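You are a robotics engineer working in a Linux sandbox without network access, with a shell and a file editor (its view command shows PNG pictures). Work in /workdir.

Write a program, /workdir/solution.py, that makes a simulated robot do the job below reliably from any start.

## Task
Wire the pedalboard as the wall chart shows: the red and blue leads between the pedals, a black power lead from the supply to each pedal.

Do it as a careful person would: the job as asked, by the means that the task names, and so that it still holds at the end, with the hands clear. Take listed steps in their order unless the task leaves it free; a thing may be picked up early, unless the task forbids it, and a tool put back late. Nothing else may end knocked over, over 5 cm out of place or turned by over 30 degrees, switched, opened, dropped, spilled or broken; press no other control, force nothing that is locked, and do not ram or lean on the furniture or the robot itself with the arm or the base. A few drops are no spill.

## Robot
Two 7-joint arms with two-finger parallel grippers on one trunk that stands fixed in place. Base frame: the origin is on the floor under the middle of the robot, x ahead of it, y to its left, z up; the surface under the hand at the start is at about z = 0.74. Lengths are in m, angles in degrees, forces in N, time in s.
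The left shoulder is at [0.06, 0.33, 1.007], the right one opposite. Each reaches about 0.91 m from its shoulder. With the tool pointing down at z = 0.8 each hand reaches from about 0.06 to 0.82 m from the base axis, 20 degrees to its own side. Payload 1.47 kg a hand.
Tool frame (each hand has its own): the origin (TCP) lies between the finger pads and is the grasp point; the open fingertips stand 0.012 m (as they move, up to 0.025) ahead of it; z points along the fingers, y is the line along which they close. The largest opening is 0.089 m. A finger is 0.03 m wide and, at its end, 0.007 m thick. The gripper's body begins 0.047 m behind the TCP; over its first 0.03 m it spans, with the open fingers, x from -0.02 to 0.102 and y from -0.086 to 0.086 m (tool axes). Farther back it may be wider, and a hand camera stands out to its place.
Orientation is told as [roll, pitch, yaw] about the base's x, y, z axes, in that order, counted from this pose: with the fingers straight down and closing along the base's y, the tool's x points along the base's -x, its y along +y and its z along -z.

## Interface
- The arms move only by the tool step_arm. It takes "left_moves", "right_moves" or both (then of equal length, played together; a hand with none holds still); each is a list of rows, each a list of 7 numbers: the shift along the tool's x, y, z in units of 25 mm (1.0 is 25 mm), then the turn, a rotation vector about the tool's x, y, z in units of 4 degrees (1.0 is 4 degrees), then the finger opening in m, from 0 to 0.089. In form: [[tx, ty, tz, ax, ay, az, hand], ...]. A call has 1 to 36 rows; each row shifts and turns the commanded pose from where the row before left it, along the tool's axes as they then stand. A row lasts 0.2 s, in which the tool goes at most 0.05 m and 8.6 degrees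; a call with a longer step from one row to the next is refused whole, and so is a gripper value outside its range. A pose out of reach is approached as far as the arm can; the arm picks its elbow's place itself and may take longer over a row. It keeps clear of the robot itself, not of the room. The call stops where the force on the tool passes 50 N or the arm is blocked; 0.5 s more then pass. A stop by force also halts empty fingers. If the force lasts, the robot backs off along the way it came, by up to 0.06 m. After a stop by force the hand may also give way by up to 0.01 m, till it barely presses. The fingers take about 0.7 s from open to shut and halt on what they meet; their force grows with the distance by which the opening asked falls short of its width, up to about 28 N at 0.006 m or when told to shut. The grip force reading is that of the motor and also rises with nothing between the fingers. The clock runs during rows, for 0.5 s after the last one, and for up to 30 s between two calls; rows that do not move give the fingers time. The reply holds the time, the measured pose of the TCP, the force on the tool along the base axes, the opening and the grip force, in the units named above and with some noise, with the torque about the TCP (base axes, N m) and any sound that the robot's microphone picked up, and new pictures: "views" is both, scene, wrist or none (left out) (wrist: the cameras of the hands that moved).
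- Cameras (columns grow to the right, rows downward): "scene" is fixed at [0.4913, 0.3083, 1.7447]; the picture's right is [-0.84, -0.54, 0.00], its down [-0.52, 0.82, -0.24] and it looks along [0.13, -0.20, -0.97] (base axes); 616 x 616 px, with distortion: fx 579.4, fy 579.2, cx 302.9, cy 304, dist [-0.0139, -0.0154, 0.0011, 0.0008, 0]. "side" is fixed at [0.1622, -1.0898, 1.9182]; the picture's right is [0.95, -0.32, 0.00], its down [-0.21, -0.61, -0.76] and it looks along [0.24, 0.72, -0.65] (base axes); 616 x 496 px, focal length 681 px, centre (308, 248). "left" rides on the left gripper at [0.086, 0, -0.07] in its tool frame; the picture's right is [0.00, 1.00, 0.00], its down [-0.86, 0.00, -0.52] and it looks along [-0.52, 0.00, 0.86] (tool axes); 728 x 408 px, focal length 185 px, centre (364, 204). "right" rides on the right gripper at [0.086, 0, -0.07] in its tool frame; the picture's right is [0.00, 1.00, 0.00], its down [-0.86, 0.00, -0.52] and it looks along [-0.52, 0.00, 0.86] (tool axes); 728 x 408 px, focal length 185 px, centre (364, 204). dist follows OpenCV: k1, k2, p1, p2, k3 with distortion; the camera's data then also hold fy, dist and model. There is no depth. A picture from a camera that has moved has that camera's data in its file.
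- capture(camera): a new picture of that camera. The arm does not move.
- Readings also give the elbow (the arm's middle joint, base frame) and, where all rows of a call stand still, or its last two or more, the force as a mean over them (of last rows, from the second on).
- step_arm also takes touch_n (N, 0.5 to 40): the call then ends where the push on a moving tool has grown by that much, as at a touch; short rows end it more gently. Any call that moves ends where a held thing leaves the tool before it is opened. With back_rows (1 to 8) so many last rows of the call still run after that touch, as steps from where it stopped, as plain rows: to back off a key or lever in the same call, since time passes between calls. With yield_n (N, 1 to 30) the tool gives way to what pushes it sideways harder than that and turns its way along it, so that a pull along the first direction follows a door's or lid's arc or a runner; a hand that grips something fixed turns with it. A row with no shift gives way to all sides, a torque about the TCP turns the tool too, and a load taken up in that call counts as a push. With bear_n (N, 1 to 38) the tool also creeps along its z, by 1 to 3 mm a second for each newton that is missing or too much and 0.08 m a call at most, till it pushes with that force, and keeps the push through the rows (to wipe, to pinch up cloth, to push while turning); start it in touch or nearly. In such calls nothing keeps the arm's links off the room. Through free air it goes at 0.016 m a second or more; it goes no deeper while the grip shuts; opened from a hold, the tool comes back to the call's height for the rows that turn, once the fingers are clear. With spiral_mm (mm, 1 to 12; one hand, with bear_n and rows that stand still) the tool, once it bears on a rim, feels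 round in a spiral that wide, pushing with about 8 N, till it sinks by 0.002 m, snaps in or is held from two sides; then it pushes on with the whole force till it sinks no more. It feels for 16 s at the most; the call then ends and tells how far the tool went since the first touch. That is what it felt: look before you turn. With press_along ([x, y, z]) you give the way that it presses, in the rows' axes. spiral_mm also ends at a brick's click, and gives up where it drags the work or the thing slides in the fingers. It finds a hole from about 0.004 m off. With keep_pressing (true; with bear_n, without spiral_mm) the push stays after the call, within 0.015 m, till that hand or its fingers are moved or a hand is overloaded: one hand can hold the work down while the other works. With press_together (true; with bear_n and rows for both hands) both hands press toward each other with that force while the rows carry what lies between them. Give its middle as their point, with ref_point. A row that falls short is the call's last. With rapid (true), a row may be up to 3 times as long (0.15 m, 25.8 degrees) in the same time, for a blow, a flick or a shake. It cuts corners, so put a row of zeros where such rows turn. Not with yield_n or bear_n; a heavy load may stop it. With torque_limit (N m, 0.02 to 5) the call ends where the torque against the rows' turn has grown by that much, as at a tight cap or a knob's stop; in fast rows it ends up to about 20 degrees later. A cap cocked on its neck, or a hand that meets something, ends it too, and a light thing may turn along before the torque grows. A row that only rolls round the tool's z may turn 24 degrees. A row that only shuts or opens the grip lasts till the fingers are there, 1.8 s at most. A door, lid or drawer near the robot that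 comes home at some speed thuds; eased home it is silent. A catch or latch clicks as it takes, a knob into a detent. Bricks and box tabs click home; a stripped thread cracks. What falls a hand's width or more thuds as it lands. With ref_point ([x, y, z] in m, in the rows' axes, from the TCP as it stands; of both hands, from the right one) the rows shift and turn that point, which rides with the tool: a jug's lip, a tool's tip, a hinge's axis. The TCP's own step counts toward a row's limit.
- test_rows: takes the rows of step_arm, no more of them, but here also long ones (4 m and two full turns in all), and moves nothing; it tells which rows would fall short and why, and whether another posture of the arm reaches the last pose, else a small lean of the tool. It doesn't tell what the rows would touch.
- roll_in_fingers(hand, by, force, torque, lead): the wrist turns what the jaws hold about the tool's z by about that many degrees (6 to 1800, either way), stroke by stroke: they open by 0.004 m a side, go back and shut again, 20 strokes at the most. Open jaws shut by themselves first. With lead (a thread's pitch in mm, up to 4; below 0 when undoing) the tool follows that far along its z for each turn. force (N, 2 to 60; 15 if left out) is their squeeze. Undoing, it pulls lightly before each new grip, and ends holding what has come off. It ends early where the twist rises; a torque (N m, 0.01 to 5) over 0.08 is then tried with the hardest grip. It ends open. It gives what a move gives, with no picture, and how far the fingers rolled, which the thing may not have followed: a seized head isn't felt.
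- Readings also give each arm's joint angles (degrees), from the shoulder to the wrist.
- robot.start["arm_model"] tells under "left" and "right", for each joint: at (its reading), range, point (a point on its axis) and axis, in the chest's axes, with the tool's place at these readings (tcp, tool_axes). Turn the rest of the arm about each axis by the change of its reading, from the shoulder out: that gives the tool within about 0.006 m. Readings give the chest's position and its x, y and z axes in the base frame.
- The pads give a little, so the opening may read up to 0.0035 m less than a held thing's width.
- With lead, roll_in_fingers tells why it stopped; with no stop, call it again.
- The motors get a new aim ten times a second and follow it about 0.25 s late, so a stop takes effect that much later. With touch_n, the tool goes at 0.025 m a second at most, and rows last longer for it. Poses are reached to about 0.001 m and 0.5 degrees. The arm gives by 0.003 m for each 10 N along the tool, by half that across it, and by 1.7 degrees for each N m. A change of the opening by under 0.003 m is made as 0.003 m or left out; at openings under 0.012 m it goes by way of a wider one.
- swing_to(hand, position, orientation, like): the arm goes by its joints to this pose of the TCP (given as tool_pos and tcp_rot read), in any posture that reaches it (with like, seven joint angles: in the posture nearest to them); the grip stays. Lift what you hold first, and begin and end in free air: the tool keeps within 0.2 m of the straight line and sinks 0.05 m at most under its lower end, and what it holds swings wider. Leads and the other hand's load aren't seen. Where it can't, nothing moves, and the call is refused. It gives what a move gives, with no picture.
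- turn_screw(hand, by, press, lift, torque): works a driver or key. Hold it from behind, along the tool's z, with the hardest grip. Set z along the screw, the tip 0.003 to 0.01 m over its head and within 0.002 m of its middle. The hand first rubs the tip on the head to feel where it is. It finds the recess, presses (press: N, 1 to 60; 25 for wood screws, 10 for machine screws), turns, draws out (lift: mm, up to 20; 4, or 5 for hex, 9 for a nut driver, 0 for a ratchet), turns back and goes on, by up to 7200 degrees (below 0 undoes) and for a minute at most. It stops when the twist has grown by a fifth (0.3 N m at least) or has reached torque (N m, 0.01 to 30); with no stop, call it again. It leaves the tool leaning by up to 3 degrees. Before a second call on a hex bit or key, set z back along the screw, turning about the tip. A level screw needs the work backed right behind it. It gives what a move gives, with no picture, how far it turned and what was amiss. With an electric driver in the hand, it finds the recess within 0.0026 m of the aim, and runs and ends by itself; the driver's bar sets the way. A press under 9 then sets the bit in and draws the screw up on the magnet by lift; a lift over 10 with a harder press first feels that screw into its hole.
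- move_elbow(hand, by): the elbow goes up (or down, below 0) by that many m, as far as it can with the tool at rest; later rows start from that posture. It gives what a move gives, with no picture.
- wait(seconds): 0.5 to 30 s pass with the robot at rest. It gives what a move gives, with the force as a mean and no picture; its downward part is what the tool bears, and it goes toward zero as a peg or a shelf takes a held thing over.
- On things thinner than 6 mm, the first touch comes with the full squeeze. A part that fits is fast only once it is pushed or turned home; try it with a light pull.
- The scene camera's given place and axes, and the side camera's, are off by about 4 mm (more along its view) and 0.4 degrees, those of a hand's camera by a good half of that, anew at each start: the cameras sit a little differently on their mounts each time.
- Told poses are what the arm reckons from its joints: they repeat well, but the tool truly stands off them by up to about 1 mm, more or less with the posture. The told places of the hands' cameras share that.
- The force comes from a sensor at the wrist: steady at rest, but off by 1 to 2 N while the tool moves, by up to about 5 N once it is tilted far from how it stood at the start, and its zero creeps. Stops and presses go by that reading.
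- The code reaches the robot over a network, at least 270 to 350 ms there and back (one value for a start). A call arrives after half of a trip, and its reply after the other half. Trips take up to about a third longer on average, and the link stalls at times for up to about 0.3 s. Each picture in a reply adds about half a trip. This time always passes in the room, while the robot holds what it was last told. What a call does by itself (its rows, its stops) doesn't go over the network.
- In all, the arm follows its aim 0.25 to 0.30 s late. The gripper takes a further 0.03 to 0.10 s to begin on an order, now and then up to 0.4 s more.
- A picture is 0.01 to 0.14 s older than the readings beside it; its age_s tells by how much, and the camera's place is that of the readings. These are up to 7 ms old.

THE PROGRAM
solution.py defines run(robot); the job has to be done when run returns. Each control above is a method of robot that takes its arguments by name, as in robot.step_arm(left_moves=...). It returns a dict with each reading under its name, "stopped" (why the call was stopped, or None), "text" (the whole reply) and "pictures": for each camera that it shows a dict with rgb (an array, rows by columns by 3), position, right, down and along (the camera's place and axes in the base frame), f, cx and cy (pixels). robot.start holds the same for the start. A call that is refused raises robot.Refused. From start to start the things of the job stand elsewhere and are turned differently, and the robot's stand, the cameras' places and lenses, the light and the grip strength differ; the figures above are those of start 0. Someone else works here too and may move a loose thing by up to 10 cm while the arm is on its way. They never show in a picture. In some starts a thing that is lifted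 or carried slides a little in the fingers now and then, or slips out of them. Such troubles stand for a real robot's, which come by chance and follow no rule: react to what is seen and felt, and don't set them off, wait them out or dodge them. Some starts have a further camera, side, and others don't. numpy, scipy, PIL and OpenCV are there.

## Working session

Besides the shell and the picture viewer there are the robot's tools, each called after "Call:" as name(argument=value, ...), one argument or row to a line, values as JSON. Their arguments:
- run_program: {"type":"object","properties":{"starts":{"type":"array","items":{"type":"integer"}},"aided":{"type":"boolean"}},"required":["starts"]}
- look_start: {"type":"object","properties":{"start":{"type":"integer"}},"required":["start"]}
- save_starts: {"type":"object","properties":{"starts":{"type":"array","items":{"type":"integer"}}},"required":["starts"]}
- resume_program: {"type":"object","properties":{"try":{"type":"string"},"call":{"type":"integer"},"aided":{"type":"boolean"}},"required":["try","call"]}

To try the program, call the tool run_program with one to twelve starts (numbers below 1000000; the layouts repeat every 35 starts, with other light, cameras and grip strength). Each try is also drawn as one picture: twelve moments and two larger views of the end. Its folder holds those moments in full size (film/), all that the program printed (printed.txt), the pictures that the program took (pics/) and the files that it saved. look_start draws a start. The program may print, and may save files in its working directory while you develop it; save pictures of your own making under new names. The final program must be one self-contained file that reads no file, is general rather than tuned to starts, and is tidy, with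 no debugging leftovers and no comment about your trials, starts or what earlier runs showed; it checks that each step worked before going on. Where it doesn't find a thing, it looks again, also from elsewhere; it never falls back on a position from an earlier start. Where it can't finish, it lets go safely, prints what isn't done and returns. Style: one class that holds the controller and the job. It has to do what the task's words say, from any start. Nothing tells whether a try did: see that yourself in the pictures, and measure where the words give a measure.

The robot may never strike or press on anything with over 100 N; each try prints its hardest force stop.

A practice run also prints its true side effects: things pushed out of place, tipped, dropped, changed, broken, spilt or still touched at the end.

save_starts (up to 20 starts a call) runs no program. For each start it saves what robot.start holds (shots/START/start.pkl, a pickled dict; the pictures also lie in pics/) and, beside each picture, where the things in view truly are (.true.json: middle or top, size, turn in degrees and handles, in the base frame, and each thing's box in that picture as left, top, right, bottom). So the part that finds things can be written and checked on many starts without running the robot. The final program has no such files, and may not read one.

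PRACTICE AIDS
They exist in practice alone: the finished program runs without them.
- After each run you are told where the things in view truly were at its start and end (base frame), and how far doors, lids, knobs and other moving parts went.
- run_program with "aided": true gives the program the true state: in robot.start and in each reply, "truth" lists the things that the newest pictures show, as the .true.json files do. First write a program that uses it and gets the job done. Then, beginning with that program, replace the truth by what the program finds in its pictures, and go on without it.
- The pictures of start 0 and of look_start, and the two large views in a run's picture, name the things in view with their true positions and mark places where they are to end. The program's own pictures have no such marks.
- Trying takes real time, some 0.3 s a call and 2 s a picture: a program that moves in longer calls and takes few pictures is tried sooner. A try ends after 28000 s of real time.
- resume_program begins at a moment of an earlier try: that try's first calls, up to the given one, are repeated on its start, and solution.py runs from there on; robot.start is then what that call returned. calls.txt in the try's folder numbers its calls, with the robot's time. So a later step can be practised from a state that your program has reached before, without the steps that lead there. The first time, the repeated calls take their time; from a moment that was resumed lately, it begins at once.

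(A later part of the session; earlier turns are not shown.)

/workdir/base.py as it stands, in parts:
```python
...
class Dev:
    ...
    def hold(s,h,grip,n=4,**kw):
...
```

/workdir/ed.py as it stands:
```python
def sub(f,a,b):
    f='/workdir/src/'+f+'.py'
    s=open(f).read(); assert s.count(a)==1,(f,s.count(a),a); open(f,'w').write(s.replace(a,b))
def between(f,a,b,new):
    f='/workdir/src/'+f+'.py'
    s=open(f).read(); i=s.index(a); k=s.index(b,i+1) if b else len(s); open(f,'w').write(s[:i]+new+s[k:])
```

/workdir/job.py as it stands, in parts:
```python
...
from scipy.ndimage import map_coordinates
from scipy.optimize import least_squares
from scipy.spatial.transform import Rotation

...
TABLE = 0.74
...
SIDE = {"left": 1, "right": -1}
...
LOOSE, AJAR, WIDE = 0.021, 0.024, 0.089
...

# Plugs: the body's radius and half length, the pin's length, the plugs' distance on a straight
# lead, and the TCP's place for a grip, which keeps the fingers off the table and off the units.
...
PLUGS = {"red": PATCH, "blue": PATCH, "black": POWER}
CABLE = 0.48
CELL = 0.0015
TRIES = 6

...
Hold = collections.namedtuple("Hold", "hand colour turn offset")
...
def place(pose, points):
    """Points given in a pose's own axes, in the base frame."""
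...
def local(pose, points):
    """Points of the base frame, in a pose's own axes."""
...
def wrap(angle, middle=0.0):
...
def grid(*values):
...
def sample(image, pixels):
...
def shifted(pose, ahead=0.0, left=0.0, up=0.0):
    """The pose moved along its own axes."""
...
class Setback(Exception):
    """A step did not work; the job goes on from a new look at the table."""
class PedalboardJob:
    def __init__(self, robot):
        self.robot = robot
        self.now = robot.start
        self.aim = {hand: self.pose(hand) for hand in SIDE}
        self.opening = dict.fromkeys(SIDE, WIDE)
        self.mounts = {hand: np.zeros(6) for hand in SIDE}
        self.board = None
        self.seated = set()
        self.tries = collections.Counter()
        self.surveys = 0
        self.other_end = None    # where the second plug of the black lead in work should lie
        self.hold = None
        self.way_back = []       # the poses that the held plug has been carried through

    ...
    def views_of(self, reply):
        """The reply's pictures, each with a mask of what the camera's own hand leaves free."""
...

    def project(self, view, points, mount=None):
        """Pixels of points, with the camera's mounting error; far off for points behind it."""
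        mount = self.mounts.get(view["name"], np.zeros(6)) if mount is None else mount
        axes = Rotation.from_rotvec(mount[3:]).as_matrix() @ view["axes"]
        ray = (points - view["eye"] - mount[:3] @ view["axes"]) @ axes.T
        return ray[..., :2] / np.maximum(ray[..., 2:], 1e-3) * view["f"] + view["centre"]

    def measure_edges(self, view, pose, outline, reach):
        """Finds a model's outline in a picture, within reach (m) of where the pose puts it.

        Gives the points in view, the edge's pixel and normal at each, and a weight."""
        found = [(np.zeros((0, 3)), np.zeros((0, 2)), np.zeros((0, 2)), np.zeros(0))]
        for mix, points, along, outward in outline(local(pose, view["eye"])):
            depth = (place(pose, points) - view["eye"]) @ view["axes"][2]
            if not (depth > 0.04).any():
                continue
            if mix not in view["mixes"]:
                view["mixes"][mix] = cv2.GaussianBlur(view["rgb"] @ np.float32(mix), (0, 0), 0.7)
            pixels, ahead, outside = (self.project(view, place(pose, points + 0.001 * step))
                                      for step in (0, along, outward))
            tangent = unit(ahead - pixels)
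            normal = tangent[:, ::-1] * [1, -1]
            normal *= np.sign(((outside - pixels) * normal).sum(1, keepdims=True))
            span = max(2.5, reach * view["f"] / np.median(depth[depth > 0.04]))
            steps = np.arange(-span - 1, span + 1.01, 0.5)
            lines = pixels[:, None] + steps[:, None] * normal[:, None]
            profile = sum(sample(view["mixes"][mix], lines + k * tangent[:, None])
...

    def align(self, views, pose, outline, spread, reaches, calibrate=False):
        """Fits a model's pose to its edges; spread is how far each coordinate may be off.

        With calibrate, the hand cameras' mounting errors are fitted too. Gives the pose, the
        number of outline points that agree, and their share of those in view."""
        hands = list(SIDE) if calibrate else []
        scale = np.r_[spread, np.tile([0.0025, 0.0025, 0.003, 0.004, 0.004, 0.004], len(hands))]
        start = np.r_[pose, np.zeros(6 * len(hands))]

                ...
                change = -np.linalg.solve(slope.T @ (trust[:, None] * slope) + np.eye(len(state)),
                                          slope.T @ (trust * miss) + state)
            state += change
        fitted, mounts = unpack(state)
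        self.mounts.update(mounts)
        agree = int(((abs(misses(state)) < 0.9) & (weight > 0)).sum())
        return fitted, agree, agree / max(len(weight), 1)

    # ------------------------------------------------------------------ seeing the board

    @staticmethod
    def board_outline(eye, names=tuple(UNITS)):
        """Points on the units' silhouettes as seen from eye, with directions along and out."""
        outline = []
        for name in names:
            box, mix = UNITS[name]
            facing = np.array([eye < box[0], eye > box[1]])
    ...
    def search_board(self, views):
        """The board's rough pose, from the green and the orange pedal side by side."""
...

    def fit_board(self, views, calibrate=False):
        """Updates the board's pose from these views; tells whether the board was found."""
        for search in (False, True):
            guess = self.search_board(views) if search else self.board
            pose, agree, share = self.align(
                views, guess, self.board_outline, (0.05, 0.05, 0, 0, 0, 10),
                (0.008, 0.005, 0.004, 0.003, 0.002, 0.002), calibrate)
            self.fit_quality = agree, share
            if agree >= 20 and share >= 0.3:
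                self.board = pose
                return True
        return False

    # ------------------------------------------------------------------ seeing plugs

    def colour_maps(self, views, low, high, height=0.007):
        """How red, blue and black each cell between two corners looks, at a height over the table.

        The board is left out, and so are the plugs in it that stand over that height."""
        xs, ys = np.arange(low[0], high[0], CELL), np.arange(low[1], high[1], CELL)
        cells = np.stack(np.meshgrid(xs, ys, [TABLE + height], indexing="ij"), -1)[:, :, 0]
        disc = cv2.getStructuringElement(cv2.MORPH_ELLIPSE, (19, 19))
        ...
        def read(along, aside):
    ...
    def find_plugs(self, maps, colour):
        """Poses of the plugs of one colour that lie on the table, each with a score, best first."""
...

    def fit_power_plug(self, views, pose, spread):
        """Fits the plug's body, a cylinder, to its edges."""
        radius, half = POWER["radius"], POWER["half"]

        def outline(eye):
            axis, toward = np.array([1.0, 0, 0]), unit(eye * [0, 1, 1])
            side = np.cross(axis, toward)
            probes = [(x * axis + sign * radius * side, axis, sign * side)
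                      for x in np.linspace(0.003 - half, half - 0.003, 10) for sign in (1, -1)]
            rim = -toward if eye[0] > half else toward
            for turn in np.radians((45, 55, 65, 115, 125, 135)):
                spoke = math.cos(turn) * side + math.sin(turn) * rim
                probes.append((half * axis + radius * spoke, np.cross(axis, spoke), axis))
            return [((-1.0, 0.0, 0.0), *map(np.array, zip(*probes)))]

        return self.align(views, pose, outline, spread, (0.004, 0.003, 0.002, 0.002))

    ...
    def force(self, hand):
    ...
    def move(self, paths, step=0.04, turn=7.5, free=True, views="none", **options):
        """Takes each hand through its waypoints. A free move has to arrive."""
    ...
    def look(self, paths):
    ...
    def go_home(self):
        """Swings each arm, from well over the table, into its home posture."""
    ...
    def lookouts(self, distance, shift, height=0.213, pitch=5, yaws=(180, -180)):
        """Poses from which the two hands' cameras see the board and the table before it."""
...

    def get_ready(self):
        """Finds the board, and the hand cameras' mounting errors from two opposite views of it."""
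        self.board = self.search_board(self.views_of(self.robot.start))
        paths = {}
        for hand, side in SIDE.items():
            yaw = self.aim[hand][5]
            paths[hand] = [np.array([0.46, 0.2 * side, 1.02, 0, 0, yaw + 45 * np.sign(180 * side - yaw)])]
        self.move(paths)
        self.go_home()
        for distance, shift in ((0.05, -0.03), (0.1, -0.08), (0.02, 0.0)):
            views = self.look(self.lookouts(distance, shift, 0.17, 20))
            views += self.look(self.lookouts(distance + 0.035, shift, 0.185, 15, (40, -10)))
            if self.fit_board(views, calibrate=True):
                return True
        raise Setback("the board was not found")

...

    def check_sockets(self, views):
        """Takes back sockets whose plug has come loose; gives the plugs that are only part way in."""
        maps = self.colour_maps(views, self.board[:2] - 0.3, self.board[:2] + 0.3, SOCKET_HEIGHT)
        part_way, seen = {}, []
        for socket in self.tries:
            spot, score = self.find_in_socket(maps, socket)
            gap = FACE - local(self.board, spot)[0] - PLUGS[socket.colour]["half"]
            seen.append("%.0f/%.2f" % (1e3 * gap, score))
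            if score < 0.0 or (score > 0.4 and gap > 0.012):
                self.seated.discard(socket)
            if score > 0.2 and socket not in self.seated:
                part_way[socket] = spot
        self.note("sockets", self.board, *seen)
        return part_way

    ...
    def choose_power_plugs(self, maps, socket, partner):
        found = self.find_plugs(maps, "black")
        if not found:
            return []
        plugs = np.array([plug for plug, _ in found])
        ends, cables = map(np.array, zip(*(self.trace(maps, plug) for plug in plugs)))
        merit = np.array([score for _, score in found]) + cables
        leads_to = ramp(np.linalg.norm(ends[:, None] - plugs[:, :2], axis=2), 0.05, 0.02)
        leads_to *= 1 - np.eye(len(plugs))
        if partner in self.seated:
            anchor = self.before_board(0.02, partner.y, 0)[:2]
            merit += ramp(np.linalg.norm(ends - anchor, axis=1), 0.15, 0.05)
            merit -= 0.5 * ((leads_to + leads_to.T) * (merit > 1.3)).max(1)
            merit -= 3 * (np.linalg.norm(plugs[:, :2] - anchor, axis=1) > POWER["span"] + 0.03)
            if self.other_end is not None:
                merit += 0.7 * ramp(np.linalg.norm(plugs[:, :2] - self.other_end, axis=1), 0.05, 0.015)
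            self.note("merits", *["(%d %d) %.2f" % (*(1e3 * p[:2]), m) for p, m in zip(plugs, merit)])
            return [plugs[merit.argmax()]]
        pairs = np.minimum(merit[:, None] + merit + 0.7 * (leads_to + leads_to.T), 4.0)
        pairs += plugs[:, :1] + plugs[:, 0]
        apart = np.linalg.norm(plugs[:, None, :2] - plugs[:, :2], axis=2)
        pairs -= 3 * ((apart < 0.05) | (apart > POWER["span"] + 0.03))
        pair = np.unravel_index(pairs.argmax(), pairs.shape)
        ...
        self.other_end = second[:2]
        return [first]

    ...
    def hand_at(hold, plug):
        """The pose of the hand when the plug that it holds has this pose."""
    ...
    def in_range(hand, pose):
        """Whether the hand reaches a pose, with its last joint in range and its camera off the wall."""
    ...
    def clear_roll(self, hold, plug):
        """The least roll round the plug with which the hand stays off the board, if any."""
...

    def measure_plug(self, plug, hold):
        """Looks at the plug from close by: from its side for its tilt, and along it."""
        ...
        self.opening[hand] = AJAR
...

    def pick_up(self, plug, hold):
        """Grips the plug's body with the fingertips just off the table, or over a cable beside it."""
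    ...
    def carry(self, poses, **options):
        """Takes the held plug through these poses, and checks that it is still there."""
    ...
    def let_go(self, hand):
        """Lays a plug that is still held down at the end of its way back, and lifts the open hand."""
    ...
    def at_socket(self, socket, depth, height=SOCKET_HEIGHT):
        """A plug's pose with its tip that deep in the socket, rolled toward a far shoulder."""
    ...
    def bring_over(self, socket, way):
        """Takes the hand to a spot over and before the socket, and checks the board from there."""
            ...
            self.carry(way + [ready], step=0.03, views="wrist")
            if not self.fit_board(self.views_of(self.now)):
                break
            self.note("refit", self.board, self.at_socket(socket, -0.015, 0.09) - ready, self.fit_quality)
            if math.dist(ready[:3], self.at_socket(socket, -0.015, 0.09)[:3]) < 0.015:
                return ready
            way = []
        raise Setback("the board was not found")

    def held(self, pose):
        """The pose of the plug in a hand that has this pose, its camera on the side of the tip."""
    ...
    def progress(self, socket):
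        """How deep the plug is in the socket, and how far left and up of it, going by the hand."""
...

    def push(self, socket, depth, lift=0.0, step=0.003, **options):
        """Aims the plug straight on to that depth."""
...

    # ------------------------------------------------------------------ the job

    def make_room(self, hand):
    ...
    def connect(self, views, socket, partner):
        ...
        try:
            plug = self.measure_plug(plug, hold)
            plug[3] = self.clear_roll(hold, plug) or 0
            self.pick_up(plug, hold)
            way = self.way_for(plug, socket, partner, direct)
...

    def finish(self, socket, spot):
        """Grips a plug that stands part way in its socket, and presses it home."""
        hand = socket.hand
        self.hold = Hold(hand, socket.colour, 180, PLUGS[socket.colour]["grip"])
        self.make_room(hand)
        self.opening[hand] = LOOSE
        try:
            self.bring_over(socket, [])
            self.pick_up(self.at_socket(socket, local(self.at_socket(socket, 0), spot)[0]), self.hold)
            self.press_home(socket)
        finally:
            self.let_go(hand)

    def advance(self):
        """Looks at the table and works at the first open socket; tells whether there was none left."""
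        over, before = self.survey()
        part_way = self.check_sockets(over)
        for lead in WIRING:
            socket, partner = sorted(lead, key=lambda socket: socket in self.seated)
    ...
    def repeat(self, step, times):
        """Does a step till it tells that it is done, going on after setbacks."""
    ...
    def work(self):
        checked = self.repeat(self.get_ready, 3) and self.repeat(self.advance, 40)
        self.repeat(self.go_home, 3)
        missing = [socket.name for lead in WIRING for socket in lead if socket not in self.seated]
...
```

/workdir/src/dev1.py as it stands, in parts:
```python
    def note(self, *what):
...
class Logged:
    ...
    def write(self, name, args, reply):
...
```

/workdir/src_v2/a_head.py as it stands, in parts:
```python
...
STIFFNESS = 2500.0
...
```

View /workdir/view/a.png

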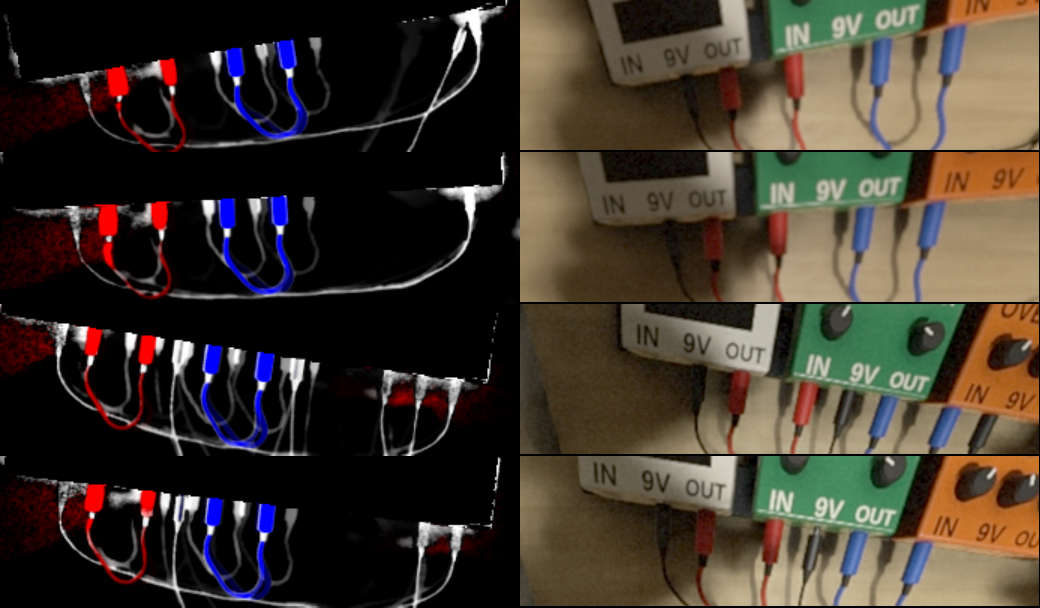

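```bash
cd /workdir && python - <<'EOF'
from ed import *
between('a_head',"# Plugs: the body's","PLUGS = ",'''# Plugs: the body's radius and half length, the pin's length, the last stretch of it that a socket's
# catch resists, and the TCP's place for a grip that keeps the fingers off the table and the units.
PATCH = dict(radius=0.007, half=0.015, pin=0.030, catch=0.012, grip=np.array([-0.006, 0, 0.0195]))
POWER = dict(radius=0.006, half=0.013, pin=0.009, catch=0.0045, grip=np.array([-0.006, 0, 0.0205]))
''')
sub('a_head','CABLE = 0.48\n','CABLE = 0.48\nSTIFFNESS = 2500.0\n')
sub('a_head','from scipy.optimize import least_squares\n','')
sub('a_init','''        self.seated = set()
''','''        self.seated = set()
        self.caught = set()      # sockets that held on to their plug without a snap
''')
between('b_see','    def fit_power_plug',None,'''    def find_front(self, view, plug):
        """Moves a power plug's pose along its axis to where the dark body meets the bright pin."""
        along = np.arange(-0.016, 0.0161, 0.0005)
        probes = place(plug, grid(POWER["half"] + 0.001 + along, np.linspace(-0.0045, 0.0045, 7), [0]))
        light = np.log(sample(view["rgb"][..., 0], self.project(view, probes)) + 10)
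        rise = np.correlate(light.reshape(len(along), -1).mean(1), [-1] * 4 + [0] + [1] * 4)
        return shifted(plug, ahead=along[4 + rise.argmax()])

''')
between('b_see','    def fit_board','    # ------------------------------------------------------------------ seeing plugs','''    def fit_board(self, views, calibrate=False):
        """Updates the board's pose from these views, whether it has stayed or been moved."""
        fits = [self.align(views, guess, calibrate) for guess in (self.board, self.search_board(views))]
        pose, mounts, agree, share = fits[int(fits[1][2] > 1.2 * fits[0][2])]
        self.fit_quality = [(a, round(s, 2), *(1e3 * (p - self.board)[:2]).round().tolist()) for p, _, a, s in fits]
        if agree < 20 or share < 0.25:
            raise Setback("the board was not found")
        self.board, self.mounts = pose, mounts

''')
between('b_see','    def measure_edges','            depth = (place(pose, points)','''    def measure_edges(self, view, pose, mounts, reach):
        """Finds the board's outline in a picture, within reach (m) of where the pose puts it.

        Gives the points in view, the edge's pixel and normal at each, and a weight."""
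        found = [(np.zeros((0, 3)), np.zeros((0, 2)), np.zeros((0, 2)), np.zeros(0))]
        for mix, points, along, outward in self.board_outline(local(pose, view["eye"])):
''')
sub('b_see','self.project(view, place(pose, points + 0.001 * step))','self.project(view, place(pose, points + 0.001 * step), mounts)')
sub('b_see','''    def project(self, view, points, mount=None):''','''    def project(self, view, points, mounts=None):''')
sub('b_see','''        mount = self.mounts.get(view["name"], np.zeros(6)) if mount is None else mount
''','''        mount = (mounts or self.mounts).get(view["name"], np.zeros(6))
''')
between('b_see','    def align','    # ------------------------------------------------------------------ seeing the board','''    def align(self, views, pose, calibrate):
        """Fits the board's pose to its edges, and with calibrate the hand cameras' mounting errors.

        Gives both, the number of outline points that agree, and their share of those in view."""
        hands = list(SIDE) if calibrate else []
        scale = np.r_[0.05, 0.05, 0, 0, 0, 10, np.tile([0.0025, 0.0025, 0.003, 0.004, 0.004, 0.004], len(hands))]
        start = np.r_[pose, np.zeros(6 * len(hands))]

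        def unpack(state):
            values = start + scale * state
            return values[:6], dict(zip(hands, values[6:].reshape(-1, 6))) or self.mounts

        def misses(state):
            fitted, mounts = unpack(state)
            return np.concatenate([((self.project(view, place(fitted, points), mounts) - edge) * normal).sum(1)
                                   for view, (points, edge, normal, _) in zip(views, edges)])

        state = np.zeros(len(scale))
        for reach in (0.008, 0.005, 0.004, 0.003, 0.002, 0.002):
            edges = [self.measure_edges(view, *unpack(state), reach) for view in views]
            weight, miss = np.concatenate([e[3] for e in edges]), misses(state)
            slope = np.stack([(misses(state + 1e-4 * step) - miss) / 1e-4
                              for step in np.eye(len(state))], 1)
            change = np.zeros(len(state))
            for _ in range(8):
                trust = weight / (1 + ((miss + slope @ change) / max(0.5, 150 * reach)) ** 2)
                change = -np.linalg.solve(slope.T @ (trust[:, None] * slope) + np.eye(len(state)),
                                          slope.T @ (trust * miss) + state)
            state += change
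        agree = int(((abs(misses(state)) < 0.9) & (weight > 0)).sum())
        return *unpack(state), agree, agree / max(len(weight), 1)

''')
between('d_job','    def get_ready','    def check_sockets','''    def unfold(self):
        """Takes the hands apart, turning the way that their last joints allow, and home."""
        paths = {}
        for hand, side in SIDE.items():
            yaw = self.aim[hand][5]
            paths[hand] = [np.array([0.46, 0.2 * side, 1.02, 0, 0, yaw + 45 * np.sign(180 * side - yaw)])]
        self.move(paths)
        return self.go_home()

    def calibrate(self):
        """Finds the board, and the hand cameras' mounting errors from two opposite views of it."""
        self.go_home()
        distance, shift = ((0.05, -0.03), (0.1, -0.08), (0.02, 0.0))[next(self.looks) % 3]
        views = self.look(self.lookouts(distance, shift, 0.17, 20))
        views += self.look(self.lookouts(distance + 0.035, shift, 0.185, 15, (40, -10)))
        self.fit_board(views, calibrate=True)
        self.note("calibrated", self.board, self.fit_quality, *self.mounts.values())
        return True

    def survey(self):
        """Updates the board's pose; gives pictures from over the sockets and from farther back."""
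        self.go_home()
        self.opening = dict.fromkeys(SIDE, WIDE)
        back, shift = ((-0.02, -0.02), (0, 0), (0.03, -0.04))[next(self.looks) % 3]
        over = self.look(self.lookouts(0.1, shift))
        self.fit_board(over)
        return over, self.look(self.lookouts(0.19 + back, shift - 0.08))

''')
sub('a_init','        self.surveys = 0\n','        self.looks = itertools.count()\n')
sub('a_init','        self.board = None\n','        self.board = self.search_board(self.views_of(robot.start))\n')
sub('d_job','''            if score < 0.0 or (score > 0.4 and gap > 0.012):
                self.seated.discard(socket)
            if score > 0.2 and socket not in self.seated:
''','''            if score < -0.15 or (score > 0.45 and gap > 0.012):
                self.seated.discard(socket)
            if socket not in self.seated and score > (-0.1 if socket in self.caught else 0.45):
''')
sub('d_job','self.note("sockets", self.board, *seen)','self.note("sockets", self.board, *seen, self.fit_quality)')
s=open('src/d_job.py').read().replace('POWER["span"] + 0.03','CABLE + 0.06'); open('src/d_job.py','w').write(s)
between('d_job','    def measure_plug','    def pick_up','''    def measure_plug(self, plug, hold, tipped):
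        """Looks at the plug from close by, from its side and along it.

        A patch plug is tipped onto its tip by a cable that comes down from a socket."""
        hand, colour = hold.hand, hold.colour
        self.opening[hand] = AJAR
        above = np.r_[self.hand_at(hold, plug)[:2], TABLE + 0.1, 0, 0, self.hand_at(hold, plug)[5]]
        asides = [above + [0, 0, 0, 0, 0, turn] for turn in (-90, 90)]
        asides = sorted((pose for pose in asides if self.in_range(hand, pose)),
                        key=lambda pose: abs(abs(pose[5]) - 170))
        views = [self.look({hand: [pose]})[0] for pose in asides[:1] + [above]]
        maps = self.colour_maps(views, plug[:2] - 0.09, plug[:2] + 0.09)
        for seen, score in self.find_plugs(maps, colour):
            ahead, left, _ = local(plug, seen[:3])
            if score > 0.3 and abs(ahead) < 0.025 and abs(left) < 0.012 and abs(wrap(seen[5] - plug[5])) < 30:
                break
        else:
            raise Setback(f"the {colour} plug is no longer there")
        if colour == "black":
            seen = self.find_front(views[0], seen)
        elif tipped:
            seen += [0, 0, 0.0018, 0, 7.5, 0]
        seen[3] = self.clear_roll(hold, seen) or 0
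        self.note("fits", plug, seen, score)
        return seen

''')
sub('d_job','''            plug = self.measure_plug(plug, hold)
            plug[3] = self.clear_roll(hold, plug) or 0
''','''            plug = self.measure_plug(plug, hold, tipped=partner in self.seated)
''')
sub('d_job','''            if not self.fit_board(self.views_of(self.now)):
                break
''','''            self.fit_board(self.views_of(self.now))
''')
sub('d_job','''            way = []
        raise Setback("the board was not found")''','''            way = []
        raise Setback("the board does not stay in one place")''')
between('d_job','    def push(self','    # ------------------------------------------------------------------ the job','''    def push(self, socket, depth, step=0.003, **options):
        """Aims the plug straight on to that depth."""
        mouth, plug = self.at_socket(socket, 0), self.held(self.aim[socket.hand])
        plug[:3] = place(mouth, [depth, *local(mouth, plug[:3])[1:]])
        self.carry([plug], step=step, free=False, **options)
        self.listen(socket)

    def ease(self, back=0.0):
        """Takes the load off the plug, and draws it back by that much."""
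        self.carry([shifted(self.held(self.pose(self.hold.hand)), ahead=-back)], free=False)

    def listen(self, socket):
        if "snap" in (self.now.get("heard") or ""):
            self.seated.add(socket)

    def find_mouth(self, socket):
        """Brings the tip into the socket, feeling round for it where it meets the rim."""
        hand, idle = socket.hand, self.force(socket.hand)
        self.push(socket, PLUGS[socket.colour]["pin"] + 0.003, touch_n=5)
        depth = self.progress(socket)[0]
        if depth < 0.005 and socket not in self.seated:
            self.now = self.robot.step_arm(**{hand + "_moves": [[0.0] * 7] * 3}, bear_n=6, spiral_mm=6,
                                           press_along=[1, 0, 0])
            self.aim[hand] = self.pose(hand) - np.r_[self.force(hand) - idle, 0, 0, 0] / STIFFNESS
            self.listen(socket)
            if self.progress(socket)[0] < min(depth + 0.0015, 0.003) and socket not in self.seated:
                raise Setback(f"the plug did not find {socket.name}")

    def slide_in(self, socket):
        """Levels a patch plug whose tip is in the mouth, and slides it in up to the catch.

        The hand stands higher or lower than planned mostly because the plug is tilted in it."""
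        depth, left, up = self.progress(socket)
        level = shifted(self.at_socket(socket, depth), left=left, up=0.25 * up)
        level[4] = -math.degrees(0.75 * up / 0.04)
        self.carry([level], free=False)
        self.push(socket, PATCH["pin"], touch_n=7)
        if self.progress(socket)[0] < 0.006:
            raise Setback(f"the plug binds in the mouth of {socket.name}")

    def press_home(self, socket):
        """Takes the plug past the catch in one quick push, against which the board stays put."""
        plug = PLUGS[socket.colour]
        for _ in range(2):
            if socket not in self.seated:
                goal = max(self.progress(socket)[0] + plug["catch"], plug["pin"]) + 0.006
                self.ease(back=0.003)
                self.push(socket, goal, step=0.05)
                self.progress(socket)
                self.ease()

    def insert(self, socket):
        """Plugs the held plug in. Where that fails it is drawn out again, unless the catch holds it."""
        self.carry([self.at_socket(socket, -0.013), self.at_socket(socket, -0.008)], step=0.015)
        self.way_back.append(self.at_socket(socket, -0.015))
        self.find_mouth(socket)
        if socket.colour != "black" and socket not in self.seated:
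            self.slide_in(socket)
        self.press_home(socket)
        if socket not in self.seated:
            self.push(socket, -0.01, touch_n=5)
            self.progress(socket)
            if self.now["stopped"]:
                self.caught.add(socket)
                self.way_back = []
            raise Setback(f"the plug did not snap into {socket.name}")
        self.way_back = []

''')
between('d_job','    def finish','    def advance','''    def finish(self, socket, spot):
        """Grips a plug that hangs part way in its socket, levels it and presses it home."""
        hand, plug = socket.hand, PLUGS[socket.colour]
        self.hold = Hold(hand, socket.colour, 180, plug["grip"])
        self.caught.discard(socket)
        self.make_room(hand)
        self.opening[hand] = LOOSE
        try:
            self.bring_over(socket, [])
            depth = min(local(self.at_socket(socket, 0), spot)[0], plug["pin"] - plug["catch"])
            self.pick_up(self.at_socket(socket, depth) - [0, 0, 0.0013, 0, 3, 0], self.hold)
            self.caught.add(socket)
            self.carry([self.at_socket(socket, depth)], free=False)
            self.press_home(socket)
        finally:
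            self.let_go(hand)

''')
sub('d_job','''        checked = self.repeat(self.get_ready, 3) and self.repeat(self.advance, 40)
''','''        checked = self.repeat(self.unfold, 2) and self.repeat(self.calibrate, 4) and self.repeat(self.advance, 40)
''')
EOF
cat > nt.sh <<'EOF'
#!/bin/bash
# nt.sh RUN START [filter]
grep -v -E " (${3:-landed|merits|plan|fits|grasp|sockets|refit}) " /workdir/runs/$(printf %03d $1)_start$2/notes.txt | sed 's/)*: the force on the tool changed.*/T/; s/)*: it sank and bears again, or i.*/S/; s/ 740.0 0.0 0.0//; s/ 0.0 0.0 0.0//; s/  */ /g' | uniq | cut -c1-150
EOF
chmod +x nt.sh; python mk.py job.py && python mk.py solution.py dev1 && cat t7.py | head -12; python - <<'EOF'
import time
from sv import *
t=time.time(); j,P=state(16,70,10**6); print(time.time()-t,j.board,j.fit_quality)
for n in (8,31,130,171,205,239,16,39,120,159,178,227):
    t=time.time()
    try: j.fit_board(views(j,16,70,P,n))
    except Setback as e: print(e)
    print(n,'%.1f'%(time.time()-t),j.fit_quality)
EOF
```

```text
from tools import *; from job import *; import time, types
np.set_printoptions(linewidth=200,suppress=True,precision=2)
def J(): return PedalboardJob(types.SimpleNamespace(start=load(0)))
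def V(j,run,s,names,w): 
    out=[]
    for n in names: out+=j.views_of({'pictures':{n[4:]:rp(run,s,n)},n[4:]+'_grip_width':w})
    return out
if __name__=='__main__':
  for s in (35,37,38,42,45,52,53,57,61,64,66,67):
    j=J(); A=V(j,8,s,('001_left','001_right'),0.089)
    T=json.load(open(f'runs/008_start{s}/log.json'))[0]['truth']; o=''
    v=A[1]; P=np.array([t['centre'] for t in T if t['name']=='power lead'])
1.8992807865142822 [0.72 0.09 0.74 0.   0.   2.93] [(431, 0.57, -2.0, 2.0), (414, 0.55, -2.0, 2.0)]
8 0.4 [(98, 0.38, 4.0, 0.0), (101, 0.39, 4.0, 0.0)]
31 0.3 [(116, 0.49, -0.0, -0.0), (117, 0.5, -0.0, -0.0)]
130 0.4 [(98, 0.39, 1.0, -0.0), (98, 0.39, 1.0, -0.0)]
171 0.4 [(96, 0.38, 2.0, -0.0), (95, 0.38, 2.0, -0.0)]
205 0.3 [(68, 0.27, 7.0, 0.0), (83, 0.34, 11.0, 1.0)]
239 0.3 [(36, 0.14, 4.0, 0.0), (86, 0.34, 12.0, 2.0)]
16 0.2 [(17, 0.25, -14.0, -2.0), (46, 0.6, -28.0, -3.0)]
39 0.2 [(63, 0.72, -0.0, 0.0), (63, 0.72, -0.0, 0.0)]
120 0.2 [(39, 0.64, 1.0, -1.0), (39, 0.64, 1.0, -1.0)]
159 0.2 [(49, 0.65, 1.0, 1.0), (50, 0.67, 1.0, 1.0)]
178 0.2 [(54, 0.73, 2.0, -0.0), (54, 0.73, 2.0, -0.0)]
227 0.2 [(15, 0.15, -0.0, -1.0), (49, 0.68, 16.0, 2.0)]
```

Call:
run_program(
  starts=[117,121,126,131],
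  aided=true,
)

```text
start 117: the program ran to its end; ended at 607 s after 230 calls; force stops 0; side effects: none; picture: runs/021_start117/film.png
truly, at the start (base frame, m): red patch lead middle [0.57, 0.276, 0.744]; red patch plug middle [0.57, 0.384, 0.747], turned -2.0 degrees; red patch plug middle [0.57, 0.168, 0.747], turned -5.0 degrees; blue patch lead middle [0.616, -0.076, 0.744]; blue patch plug middle [0.593, 0.03, 0.747], turned 17.0 degrees; blue patch plug middle [0.64, -0.181, 0.747], turned 10.0 degrees; power lead middle [0.524, 0.185, 0.742]; power plug middle [0.524, 0.441, 0.746], turned 0.0 degrees; power plug middle [0.521, -0.071, 0.746], turned 180.0 degrees; power lead middle [0.593, 0.072, 0.742]; power plug middle [0.624, 0.325, 0.746], turned -7.0 degrees; power plug middle [0.56, -0.181, 0.746], turned 173.0 degrees; power lead middle [0.464, 0.103, 0.742]; power plug middle [0.418, 0.354, 0.746], turned 10.0 degrees; power plug middle [0.508, -0.15, 0.746], turned -170.0 degrees; polishing cloth middle [0.598, -0.315, 0.752], its own corners [[0.548, -0.215, 0.742], [0.492, -0.389, 0.741], [0.696, -0.408, 0.741], [0.689, -0.222, 0.741]], 44% lying open
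truly, at the end (base frame, m): red patch lead middle [0.614, 0.246, 0.777]; red patch plug middle [0.682, 0.229, 0.782], turned 94.0 degrees; red patch plug middle [0.678, 0.281, 0.782], turned 111.0 degrees; blue patch lead middle [0.623, 0.128, 0.777]; blue patch plug middle [0.687, 0.164, 0.782], turned -80.0 degrees; blue patch plug middle [0.691, 0.112, 0.782], turned -86.0 degrees; power lead middle [0.564, 0.061, 0.758]; power plug middle [0.676, 0.196, 0.782], turned -89.0 degrees; power plug middle [0.694, -0.045, 0.782], turned -83.0 degrees; power lead middle [0.603, 0.112, 0.755]; power plug middle [0.667, 0.314, 0.782], turned -84.0 degrees; power plug middle [0.696, -0.079, 0.782], turned 99.0 degrees; power lead middle [0.558, 0.018, 0.76]; power plug middle [0.685, 0.078, 0.782], turned -87.0 degrees; power plug middle [0.691, -0.011, 0.782], turned -83.0 degrees; polishing cloth middle [0.598, -0.315, 0.752], its own corners [[0.548, -0.215, 0.742], [0.492, -0.389, 0.741], [0.696, -0.408, 0.741], [0.689, -0.222, 0.741]], 44% lying open
Setback: the plug did not snap into tuner 9V
All ten plugs are home.
time 607.3

start 121: the program ran to its end; ended at 744 s after 279 calls; force stops 0; side effects: none; picture: runs/021_start121/film.png
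truly, at the start (base frame, m): red patch lead middle [0.58, 0.283, 0.744]; red patch plug middle [0.58, 0.391, 0.747], turned -3.0 degrees; red patch plug middle [0.58, 0.175, 0.747], turned -5.0 degrees; blue patch lead middle [0.586, -0.029, 0.744]; blue patch plug middle [0.596, 0.078, 0.747], turned -8.0 degrees; blue patch plug middle [0.575, -0.137, 0.747], turned -11.0 degrees; power lead middle [0.531, 0.049, 0.742]; power plug middle [0.554, 0.304, 0.746], turned -6.0 degrees; power plug middle [0.505, -0.205, 0.746], turned 174.0 degrees; power lead middle [0.478, 0.029, 0.742]; power plug middle [0.535, 0.278, 0.746], turned -23.0 degrees; power plug middle [0.448, -0.224, 0.746], turned 174.0 degrees; power lead middle [0.475, 0.181, 0.743]; power plug middle [0.486, 0.436, 0.746], turned -4.0 degrees; power plug middle [0.463, -0.074, 0.746], turned -180.0 degrees; pedalboard middle [0.739, 0.145, 0.778], turned -92.0 degrees
truly, at the end (base frame, m): red patch lead middle [0.609, 0.264, 0.778]; red patch plug middle [0.675, 0.241, 0.782], turned 89.0 degrees; red patch plug middle [0.676, 0.294, 0.782], turned 95.0 degrees; blue patch lead middle [0.606, 0.146, 0.778]; blue patch plug middle [0.673, 0.176, 0.782], turned 36.0 degrees; blue patch plug middle [0.671, 0.123, 0.782], turned -92.0 degrees; power lead middle [0.545, 0.073, 0.749]; power plug middle [0.555, 0.308, 0.746], turned 2.0 degrees; power plug middle [0.658, -0.067, 0.782], turned -92.0 degrees; power lead middle [0.518, 0.071, 0.752]; power plug middle [0.537, 0.285, 0.746], turned -19.0 degrees; power plug middle [0.659, 0.001, 0.783], turned -57.0 degrees; power lead middle [0.54, 0.087, 0.758]; power plug middle [0.666, 0.209, 0.782], turned -90.0 degrees; power plug middle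 [0.659, -0.033, 0.782], turned -80.0 degrees; polishing cloth middle [0.598, -0.315, 0.752], its own corners [[0.548, -0.215, 0.742], [0.492, -0.389, 0.741], [0.696, -0.408, 0.741], [0.689, -0.222, 0.741]], 44% lying open
Setback: the fingers landed on something beside the black plug
Setback: the fingers landed on something beside the black plug
Setback: the fingers landed on something beside the black plug
Setback: the fingers landed on something beside the black plug
Setback: the fingers landed on something beside the black plug
Setback: the fingers landed on something beside the black plug
Setback: the fingers landed on something beside the black plug
Setback: the fingers landed on something beside the black plug
Setback: no loose black plug is in sight and in reach
Setback: no loose black plug is in sight and in reach
Setback: the fingers landed on something beside the black plug
Setback: no loose black plug is in sight and in reach
Setback: the fingers landed on something beside the black plug
Not done: no plug is home in tuner 9V, overdrive 9V
time 744.0

start 126: the program ran to its end; ended at 568 s after 211 calls; force stops 0; side effects: none; picture: runs/021_start126/film.png
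truly, at the start (base frame, m): red patch lead middle [0.613, 0.319, 0.744]; red patch plug middle [0.602, 0.426, 0.747], turned 4.0 degrees; red patch plug middle [0.623, 0.211, 0.747], turned -173.0 degrees; blue patch lead middle [0.585, -0.008, 0.744]; blue patch plug middle [0.6, 0.099, 0.747], turned -10.0 degrees; blue patch plug middle [0.57, -0.115, 0.747], turned -14.0 degrees; power lead middle [0.608, 0.076, 0.742]; power plug middle [0.605, 0.332, 0.746], turned -1.0 degrees; power plug middle [0.609, -0.18, 0.746], turned -180.0 degrees; power lead middle [0.542, 0.077, 0.742]; power plug middle [0.556, 0.332, 0.746], turned -3.0 degrees; power plug middle [0.525, -0.179, 0.746], turned 177.0 degrees; power lead middle [0.472, 0.157, 0.742]; power plug middle [0.488, 0.412, 0.746], turned -4.0 degrees; power plug middle [0.454, -0.098, 0.746], turned 176.0 degrees; pedalboard middle [0.728, 0.124, 0.778], turned -87.0 degrees
truly, at the end (base frame, m): red patch lead middle [0.612, 0.234, 0.778]; red patch plug middle [0.679, 0.216, 0.782], turned 92.0 degrees; red patch plug middle [0.677, 0.269, 0.782], turned 93.0 degrees; blue patch lead middle [0.616, 0.117, 0.777]; blue patch plug middle [0.681, 0.151, 0.782], turned 90.0 degrees; blue patch plug middle [0.683, 0.098, 0.782], turned 93.0 degrees; power lead middle [0.596, 0.102, 0.756]; power plug middle [0.668, 0.301, 0.782], turned -87.0 degrees; power plug middle [0.682, -0.092, 0.782], turned -96.0 degrees; power lead middle [0.555, 0.053, 0.757]; power plug middle [0.672, 0.183, 0.782], turned -84.0 degrees; power plug middle [0.681, -0.059, 0.782], turned -90.0 degrees; power lead middle [0.547, 0.013, 0.759]; power plug middle [0.676, 0.065, 0.782], turned -84.0 degrees; power plug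 middle [0.679, -0.025, 0.782], turned -73.0 degrees; polishing cloth middle [0.598, -0.315, 0.752], its own corners [[0.548, -0.215, 0.742], [0.492, -0.389, 0.741], [0.696, -0.408, 0.741], [0.689, -0.222, 0.741]], 44% lying open
All ten plugs are home.
time 567.5

start 131: the program ran to its end; ended at 758 s after 294 calls; force stops 0; side effects: none; picture: runs/021_start131/film.png
truly, at the start (base frame, m): red patch lead middle [0.617, 0.298, 0.744]; red patch plug middle [0.628, 0.405, 0.747], turned -8.0 degrees; red patch plug middle [0.607, 0.19, 0.747], turned -11.0 degrees; blue patch lead middle [0.629, -0.064, 0.744]; blue patch plug middle [0.628, 0.044, 0.747], turned -2.0 degrees; blue patch plug middle [0.63, -0.172, 0.747], turned -5.0 degrees; power lead middle [0.58, 0.08, 0.742]; power plug middle [0.567, 0.336, 0.746], turned 2.0 degrees; power plug middle [0.59, -0.175, 0.746], turned -178.0 degrees; power lead middle [0.536, 0.18, 0.742]; power plug middle [0.509, 0.434, 0.746], turned 6.0 degrees; power plug middle [0.561, -0.074, 0.746], turned -174.0 degrees; power lead middle [0.479, 0.056, 0.742]; power plug middle [0.472, 0.311, 0.746], turned 1.0 degrees; power plug middle [0.484, -0.2, 0.746], turned -179.0 degrees; pedalboard middle [0.759, 0.17, 0.778], turned -81.0 degrees
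truly, at the end (base frame, m): red patch lead middle [0.619, 0.261, 0.777]; red patch plug middle [0.688, 0.252, 0.782], turned 100.0 degrees; red patch plug middle [0.679, 0.303, 0.782], turned 105.0 degrees; blue patch lead middle [0.64, 0.145, 0.777]; blue patch plug middle [0.7, 0.187, 0.782], turned -79.0 degrees; blue patch plug middle [0.709, 0.136, 0.782], turned -79.0 degrees; power lead middle [0.62, 0.125, 0.758]; power plug middle [0.665, 0.334, 0.782], turned -78.0 degrees; power plug middle [0.734, -0.053, 0.782], turned -83.0 degrees; power lead middle [0.587, 0.075, 0.758]; power plug middle [0.686, 0.218, 0.782], turned -79.0 degrees; power plug middle [0.728, -0.02, 0.782], turned -81.0 degrees; power lead middle [0.586, 0.029, 0.76]; power plug middle [0.707, 0.102, 0.782], turned -80.0 degrees; power plug middle [0.721, 0.013, 0.782], turned -79.0 degrees; polishing cloth middle [0.648, -0.315, 0.752], its own corners [[0.598, -0.215, 0.742], [0.542, -0.389, 0.741], [0.746, -0.408, 0.741], [0.739, -0.222, 0.741]], 44% lying open
Setback: the plug did not snap into compressor OUT
Setback: the plug did not snap into supply 1
Setback: the plug did not snap into supply 1
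Setback: the board was not found
Setback: the plug did not snap into supply 1
All ten plugs are home.
time 757.7
```

```bash
cd /workdir && ls && wc -l src/* && cat src/a_head.py src/a_init.py
```

```text
__pycache__
ba0.py
base.py
black.pkl
boards.pkl
boards2.pkl
cases12.pkl
coarse.py
ed.py
ev.py
fits8.pkl
gr.py
job.py
kin.py
lg.py
mk.py
nt.sh
ov.py
pics
plugs.py
runs
sc.py
shots
solution.py
src
src_v1
src_v2
start0
sv.py
t1.py
t10.py
t11.py
t12.py
t13.py
t14.py
t15.py
t16.py
t17.py
t18.py
t19.py
t2.py
t20.py
t21.py
t22.py
t23.py
t24.py
t25.py
t3.py
t4.py
t5.py
t6.py
t7.py
t8.py
t9.py
tools.py
tr.py
view
vis.py
  115 src/a_head.py
   16 src/a_init.py
  283 src/b_see.py
   79 src/c_move.py
  415 src/d_job.py
   22 src/dev0.py
   34 src/dev1.py
   23 src/exp1.py
   29 src/exp2.py
   21 src/exp3.py
   18 src/exp4.py
 1055 total
"""Wires the pedalboard: two patch leads between the pedals, a power lead to each pedal."""
import collections
import itertools
import math

import cv2
import numpy as np
from scipy.ndimage import map_coordinates
from scipy.spatial.transform import Rotation

# A pose is [x, y, z, roll, pitch, yaw] in m and degrees. A hand's own axes are x ahead (away
# from its camera), y left, z up; a plug's x points to its tip; the board's x points from the
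# sockets to its back, with the origin on the table under its middle.
TABLE = 0.74
TOOL = np.diag([-1.0, 1.0, -1.0])
SIDE = {"left": 1, "right": -1}
SHOULDER = np.array([0.06, 0.33])
REACH = 0.7
WALL = 0.485
FINGERTIP = 0.025
FINGER_FLANK = ((0.0, 0.007), (0.012, 0.01), (0.025, 0.013), (0.046, 0.018), (0.054, 0.025),
                (0.061, 0.032), (0.075, 0.04))   # height over the tip, thickness there
CAMERA_HOUSING = (0.102, 0.04, 0.072)            # ahead, to each side, over the fingertips
LOOSE, AJAR, WIDE = 0.021, 0.024, 0.089

# Where each hand waits, with joint angles that keep the elbow in from the wall on the left.
HOME = {"left": (np.array([0.58, 0.31, 0.98, 0, 0, 180]), [69, 45, -91, 100, 46, 83, -29]),
        "right": (np.array([0.62, -0.38, 0.98, 0, 0, -180]), [-25, 19, 24, 92, -8, 70, 0])}

# The board: each unit's box, and a mix of red, green and blue in which the unit stands out.
FACE = -0.060
UNITS = {
    "tuner": (np.array([[FACE, 0.1280, 0.0242], [0.054, 0.2285, 0.062]]), (-0.3, 0.0, 1.0)),
    "compressor": (np.array([[FACE, 0.010, 0.0242], [0.054, 0.110, 0.062]]), (-1.0, 1.0, 0.0)),
    "overdrive": (np.array([[FACE, -0.1082, 0.0242], [0.054, -0.008, 0.062]]), (1.0, -1.3, 0.0)),
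    "supply": (np.array([[FACE, -0.236, 0.0242], [0.054, -0.1285, 0.062]]), (-1.0, 0.0, 0.3)),
}
BOARD_SOLIDS = np.array([
    [[-0.061, -0.250, 0.0], [0.063, 0.247, 0.025]],    # base
    [[FACE, -0.237, 0.02], [0.055, 0.229, 0.063]],     # units
    [[-0.040, -0.108, 0.06], [0.050, 0.229, 0.078]],   # knobs and switches
])
SOCKET_HEIGHT = 0.042

# The wall chart, one lead a line in working order. A socket has its y on the board, the colour
# of its lead and the hand that plugs it.
Socket = collections.namedtuple("Socket", "name y colour hand")
WIRING = (
    (Socket("tuner OUT", 0.1453, "red", "left"), Socket("compressor IN", 0.0931, "red", "left")),
    (Socket("compressor OUT", 0.0269, "blue", "left"), Socket("overdrive IN", -0.025, "blue", "left")),
    (Socket("supply 3", -0.2164, "black", "right"), Socket("tuner 9V", 0.1785, "black", "left")),
    (Socket("supply 2", -0.182, "black", "right"), Socket("compressor 9V", 0.06, "black", "left")),
    (Socket("supply 1", -0.1477, "black", "right"), Socket("overdrive 9V", -0.058, "black", "left")),
)

# Plugs: the body's radius and half length, the pin's length, the last stretch of it that a socket's
# catch resists, and the TCP's place for a grip that keeps the fingers off the table and the units.
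PATCH = dict(radius=0.007, half=0.015, pin=0.030, catch=0.012, grip=np.array([-0.006, 0, 0.0195]))
POWER = dict(radius=0.006, half=0.013, pin=0.009, catch=0.0045, grip=np.array([-0.006, 0, 0.0205]))
PLUGS = {"red": PATCH, "blue": PATCH, "black": POWER}
CABLE = 0.48
STIFFNESS = 2500.0
CELL = 0.0015
TRIES = 6

# How a hand holds a plug: turned by 0 or 180 degrees from it, its TCP at offset in the plug's axes.
Hold = collections.namedtuple("Hold", "hand colour turn offset")


def axes_of(pose):
    return Rotation.from_euler("xyz", pose[3:], degrees=True).as_matrix()


def place(pose, points):
    """Points given in a pose's own axes, in the base frame."""
    return np.asarray(points) @ axes_of(pose).T + pose[:3]


def local(pose, points):
    """Points of the base frame, in a pose's own axes."""
    return (np.asarray(points) - pose[:3]) @ axes_of(pose)


def wrap(angle, middle=0.0):
    return (angle - middle + 180.0) % 360.0 - 180.0 + middle


def unit(vectors):
    return vectors / np.maximum(np.linalg.norm(vectors, axis=-1, keepdims=True), 1e-12)


def grid(*values):
    return np.array(list(itertools.product(*values)), float)


def sample(image, pixels):
    return map_coordinates(image, [pixels[..., 1], pixels[..., 0]], order=1)


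def warp(image, pixels):
    pixels = pixels.astype(np.float32)
    return cv2.remap(image, pixels[..., 0], pixels[..., 1], cv2.INTER_LINEAR)


def ramp(values, low, high):
    return np.clip((values - low) / (high - low), 0.0, 1.0)


def shifted(pose, ahead=0.0, left=0.0, up=0.0):
    """The pose moved along its own axes."""
    return np.r_[place(pose, [ahead, left, up]), pose[3:]]


class Setback(Exception):
    """A step did not work; the job goes on from a new look at the table."""
class PedalboardJob:
    def __init__(self, robot):
        self.robot = robot
        self.now = robot.start
        self.aim = {hand: self.pose(hand) for hand in SIDE}
        self.opening = dict.fromkeys(SIDE, WIDE)
        self.mounts = {hand: np.zeros(6) for hand in SIDE}
        self.board = self.search_board(self.views_of(robot.start))
        self.seated = set()
        self.caught = set()      # sockets that held on to their plug without a snap
        self.tries = collections.Counter()
        self.looks = itertools.count()
        self.other_end = None    # where the second plug of the black lead in work should lie
        self.hold = None
        self.way_back = []       # the poses that the held plug has been carried through
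```

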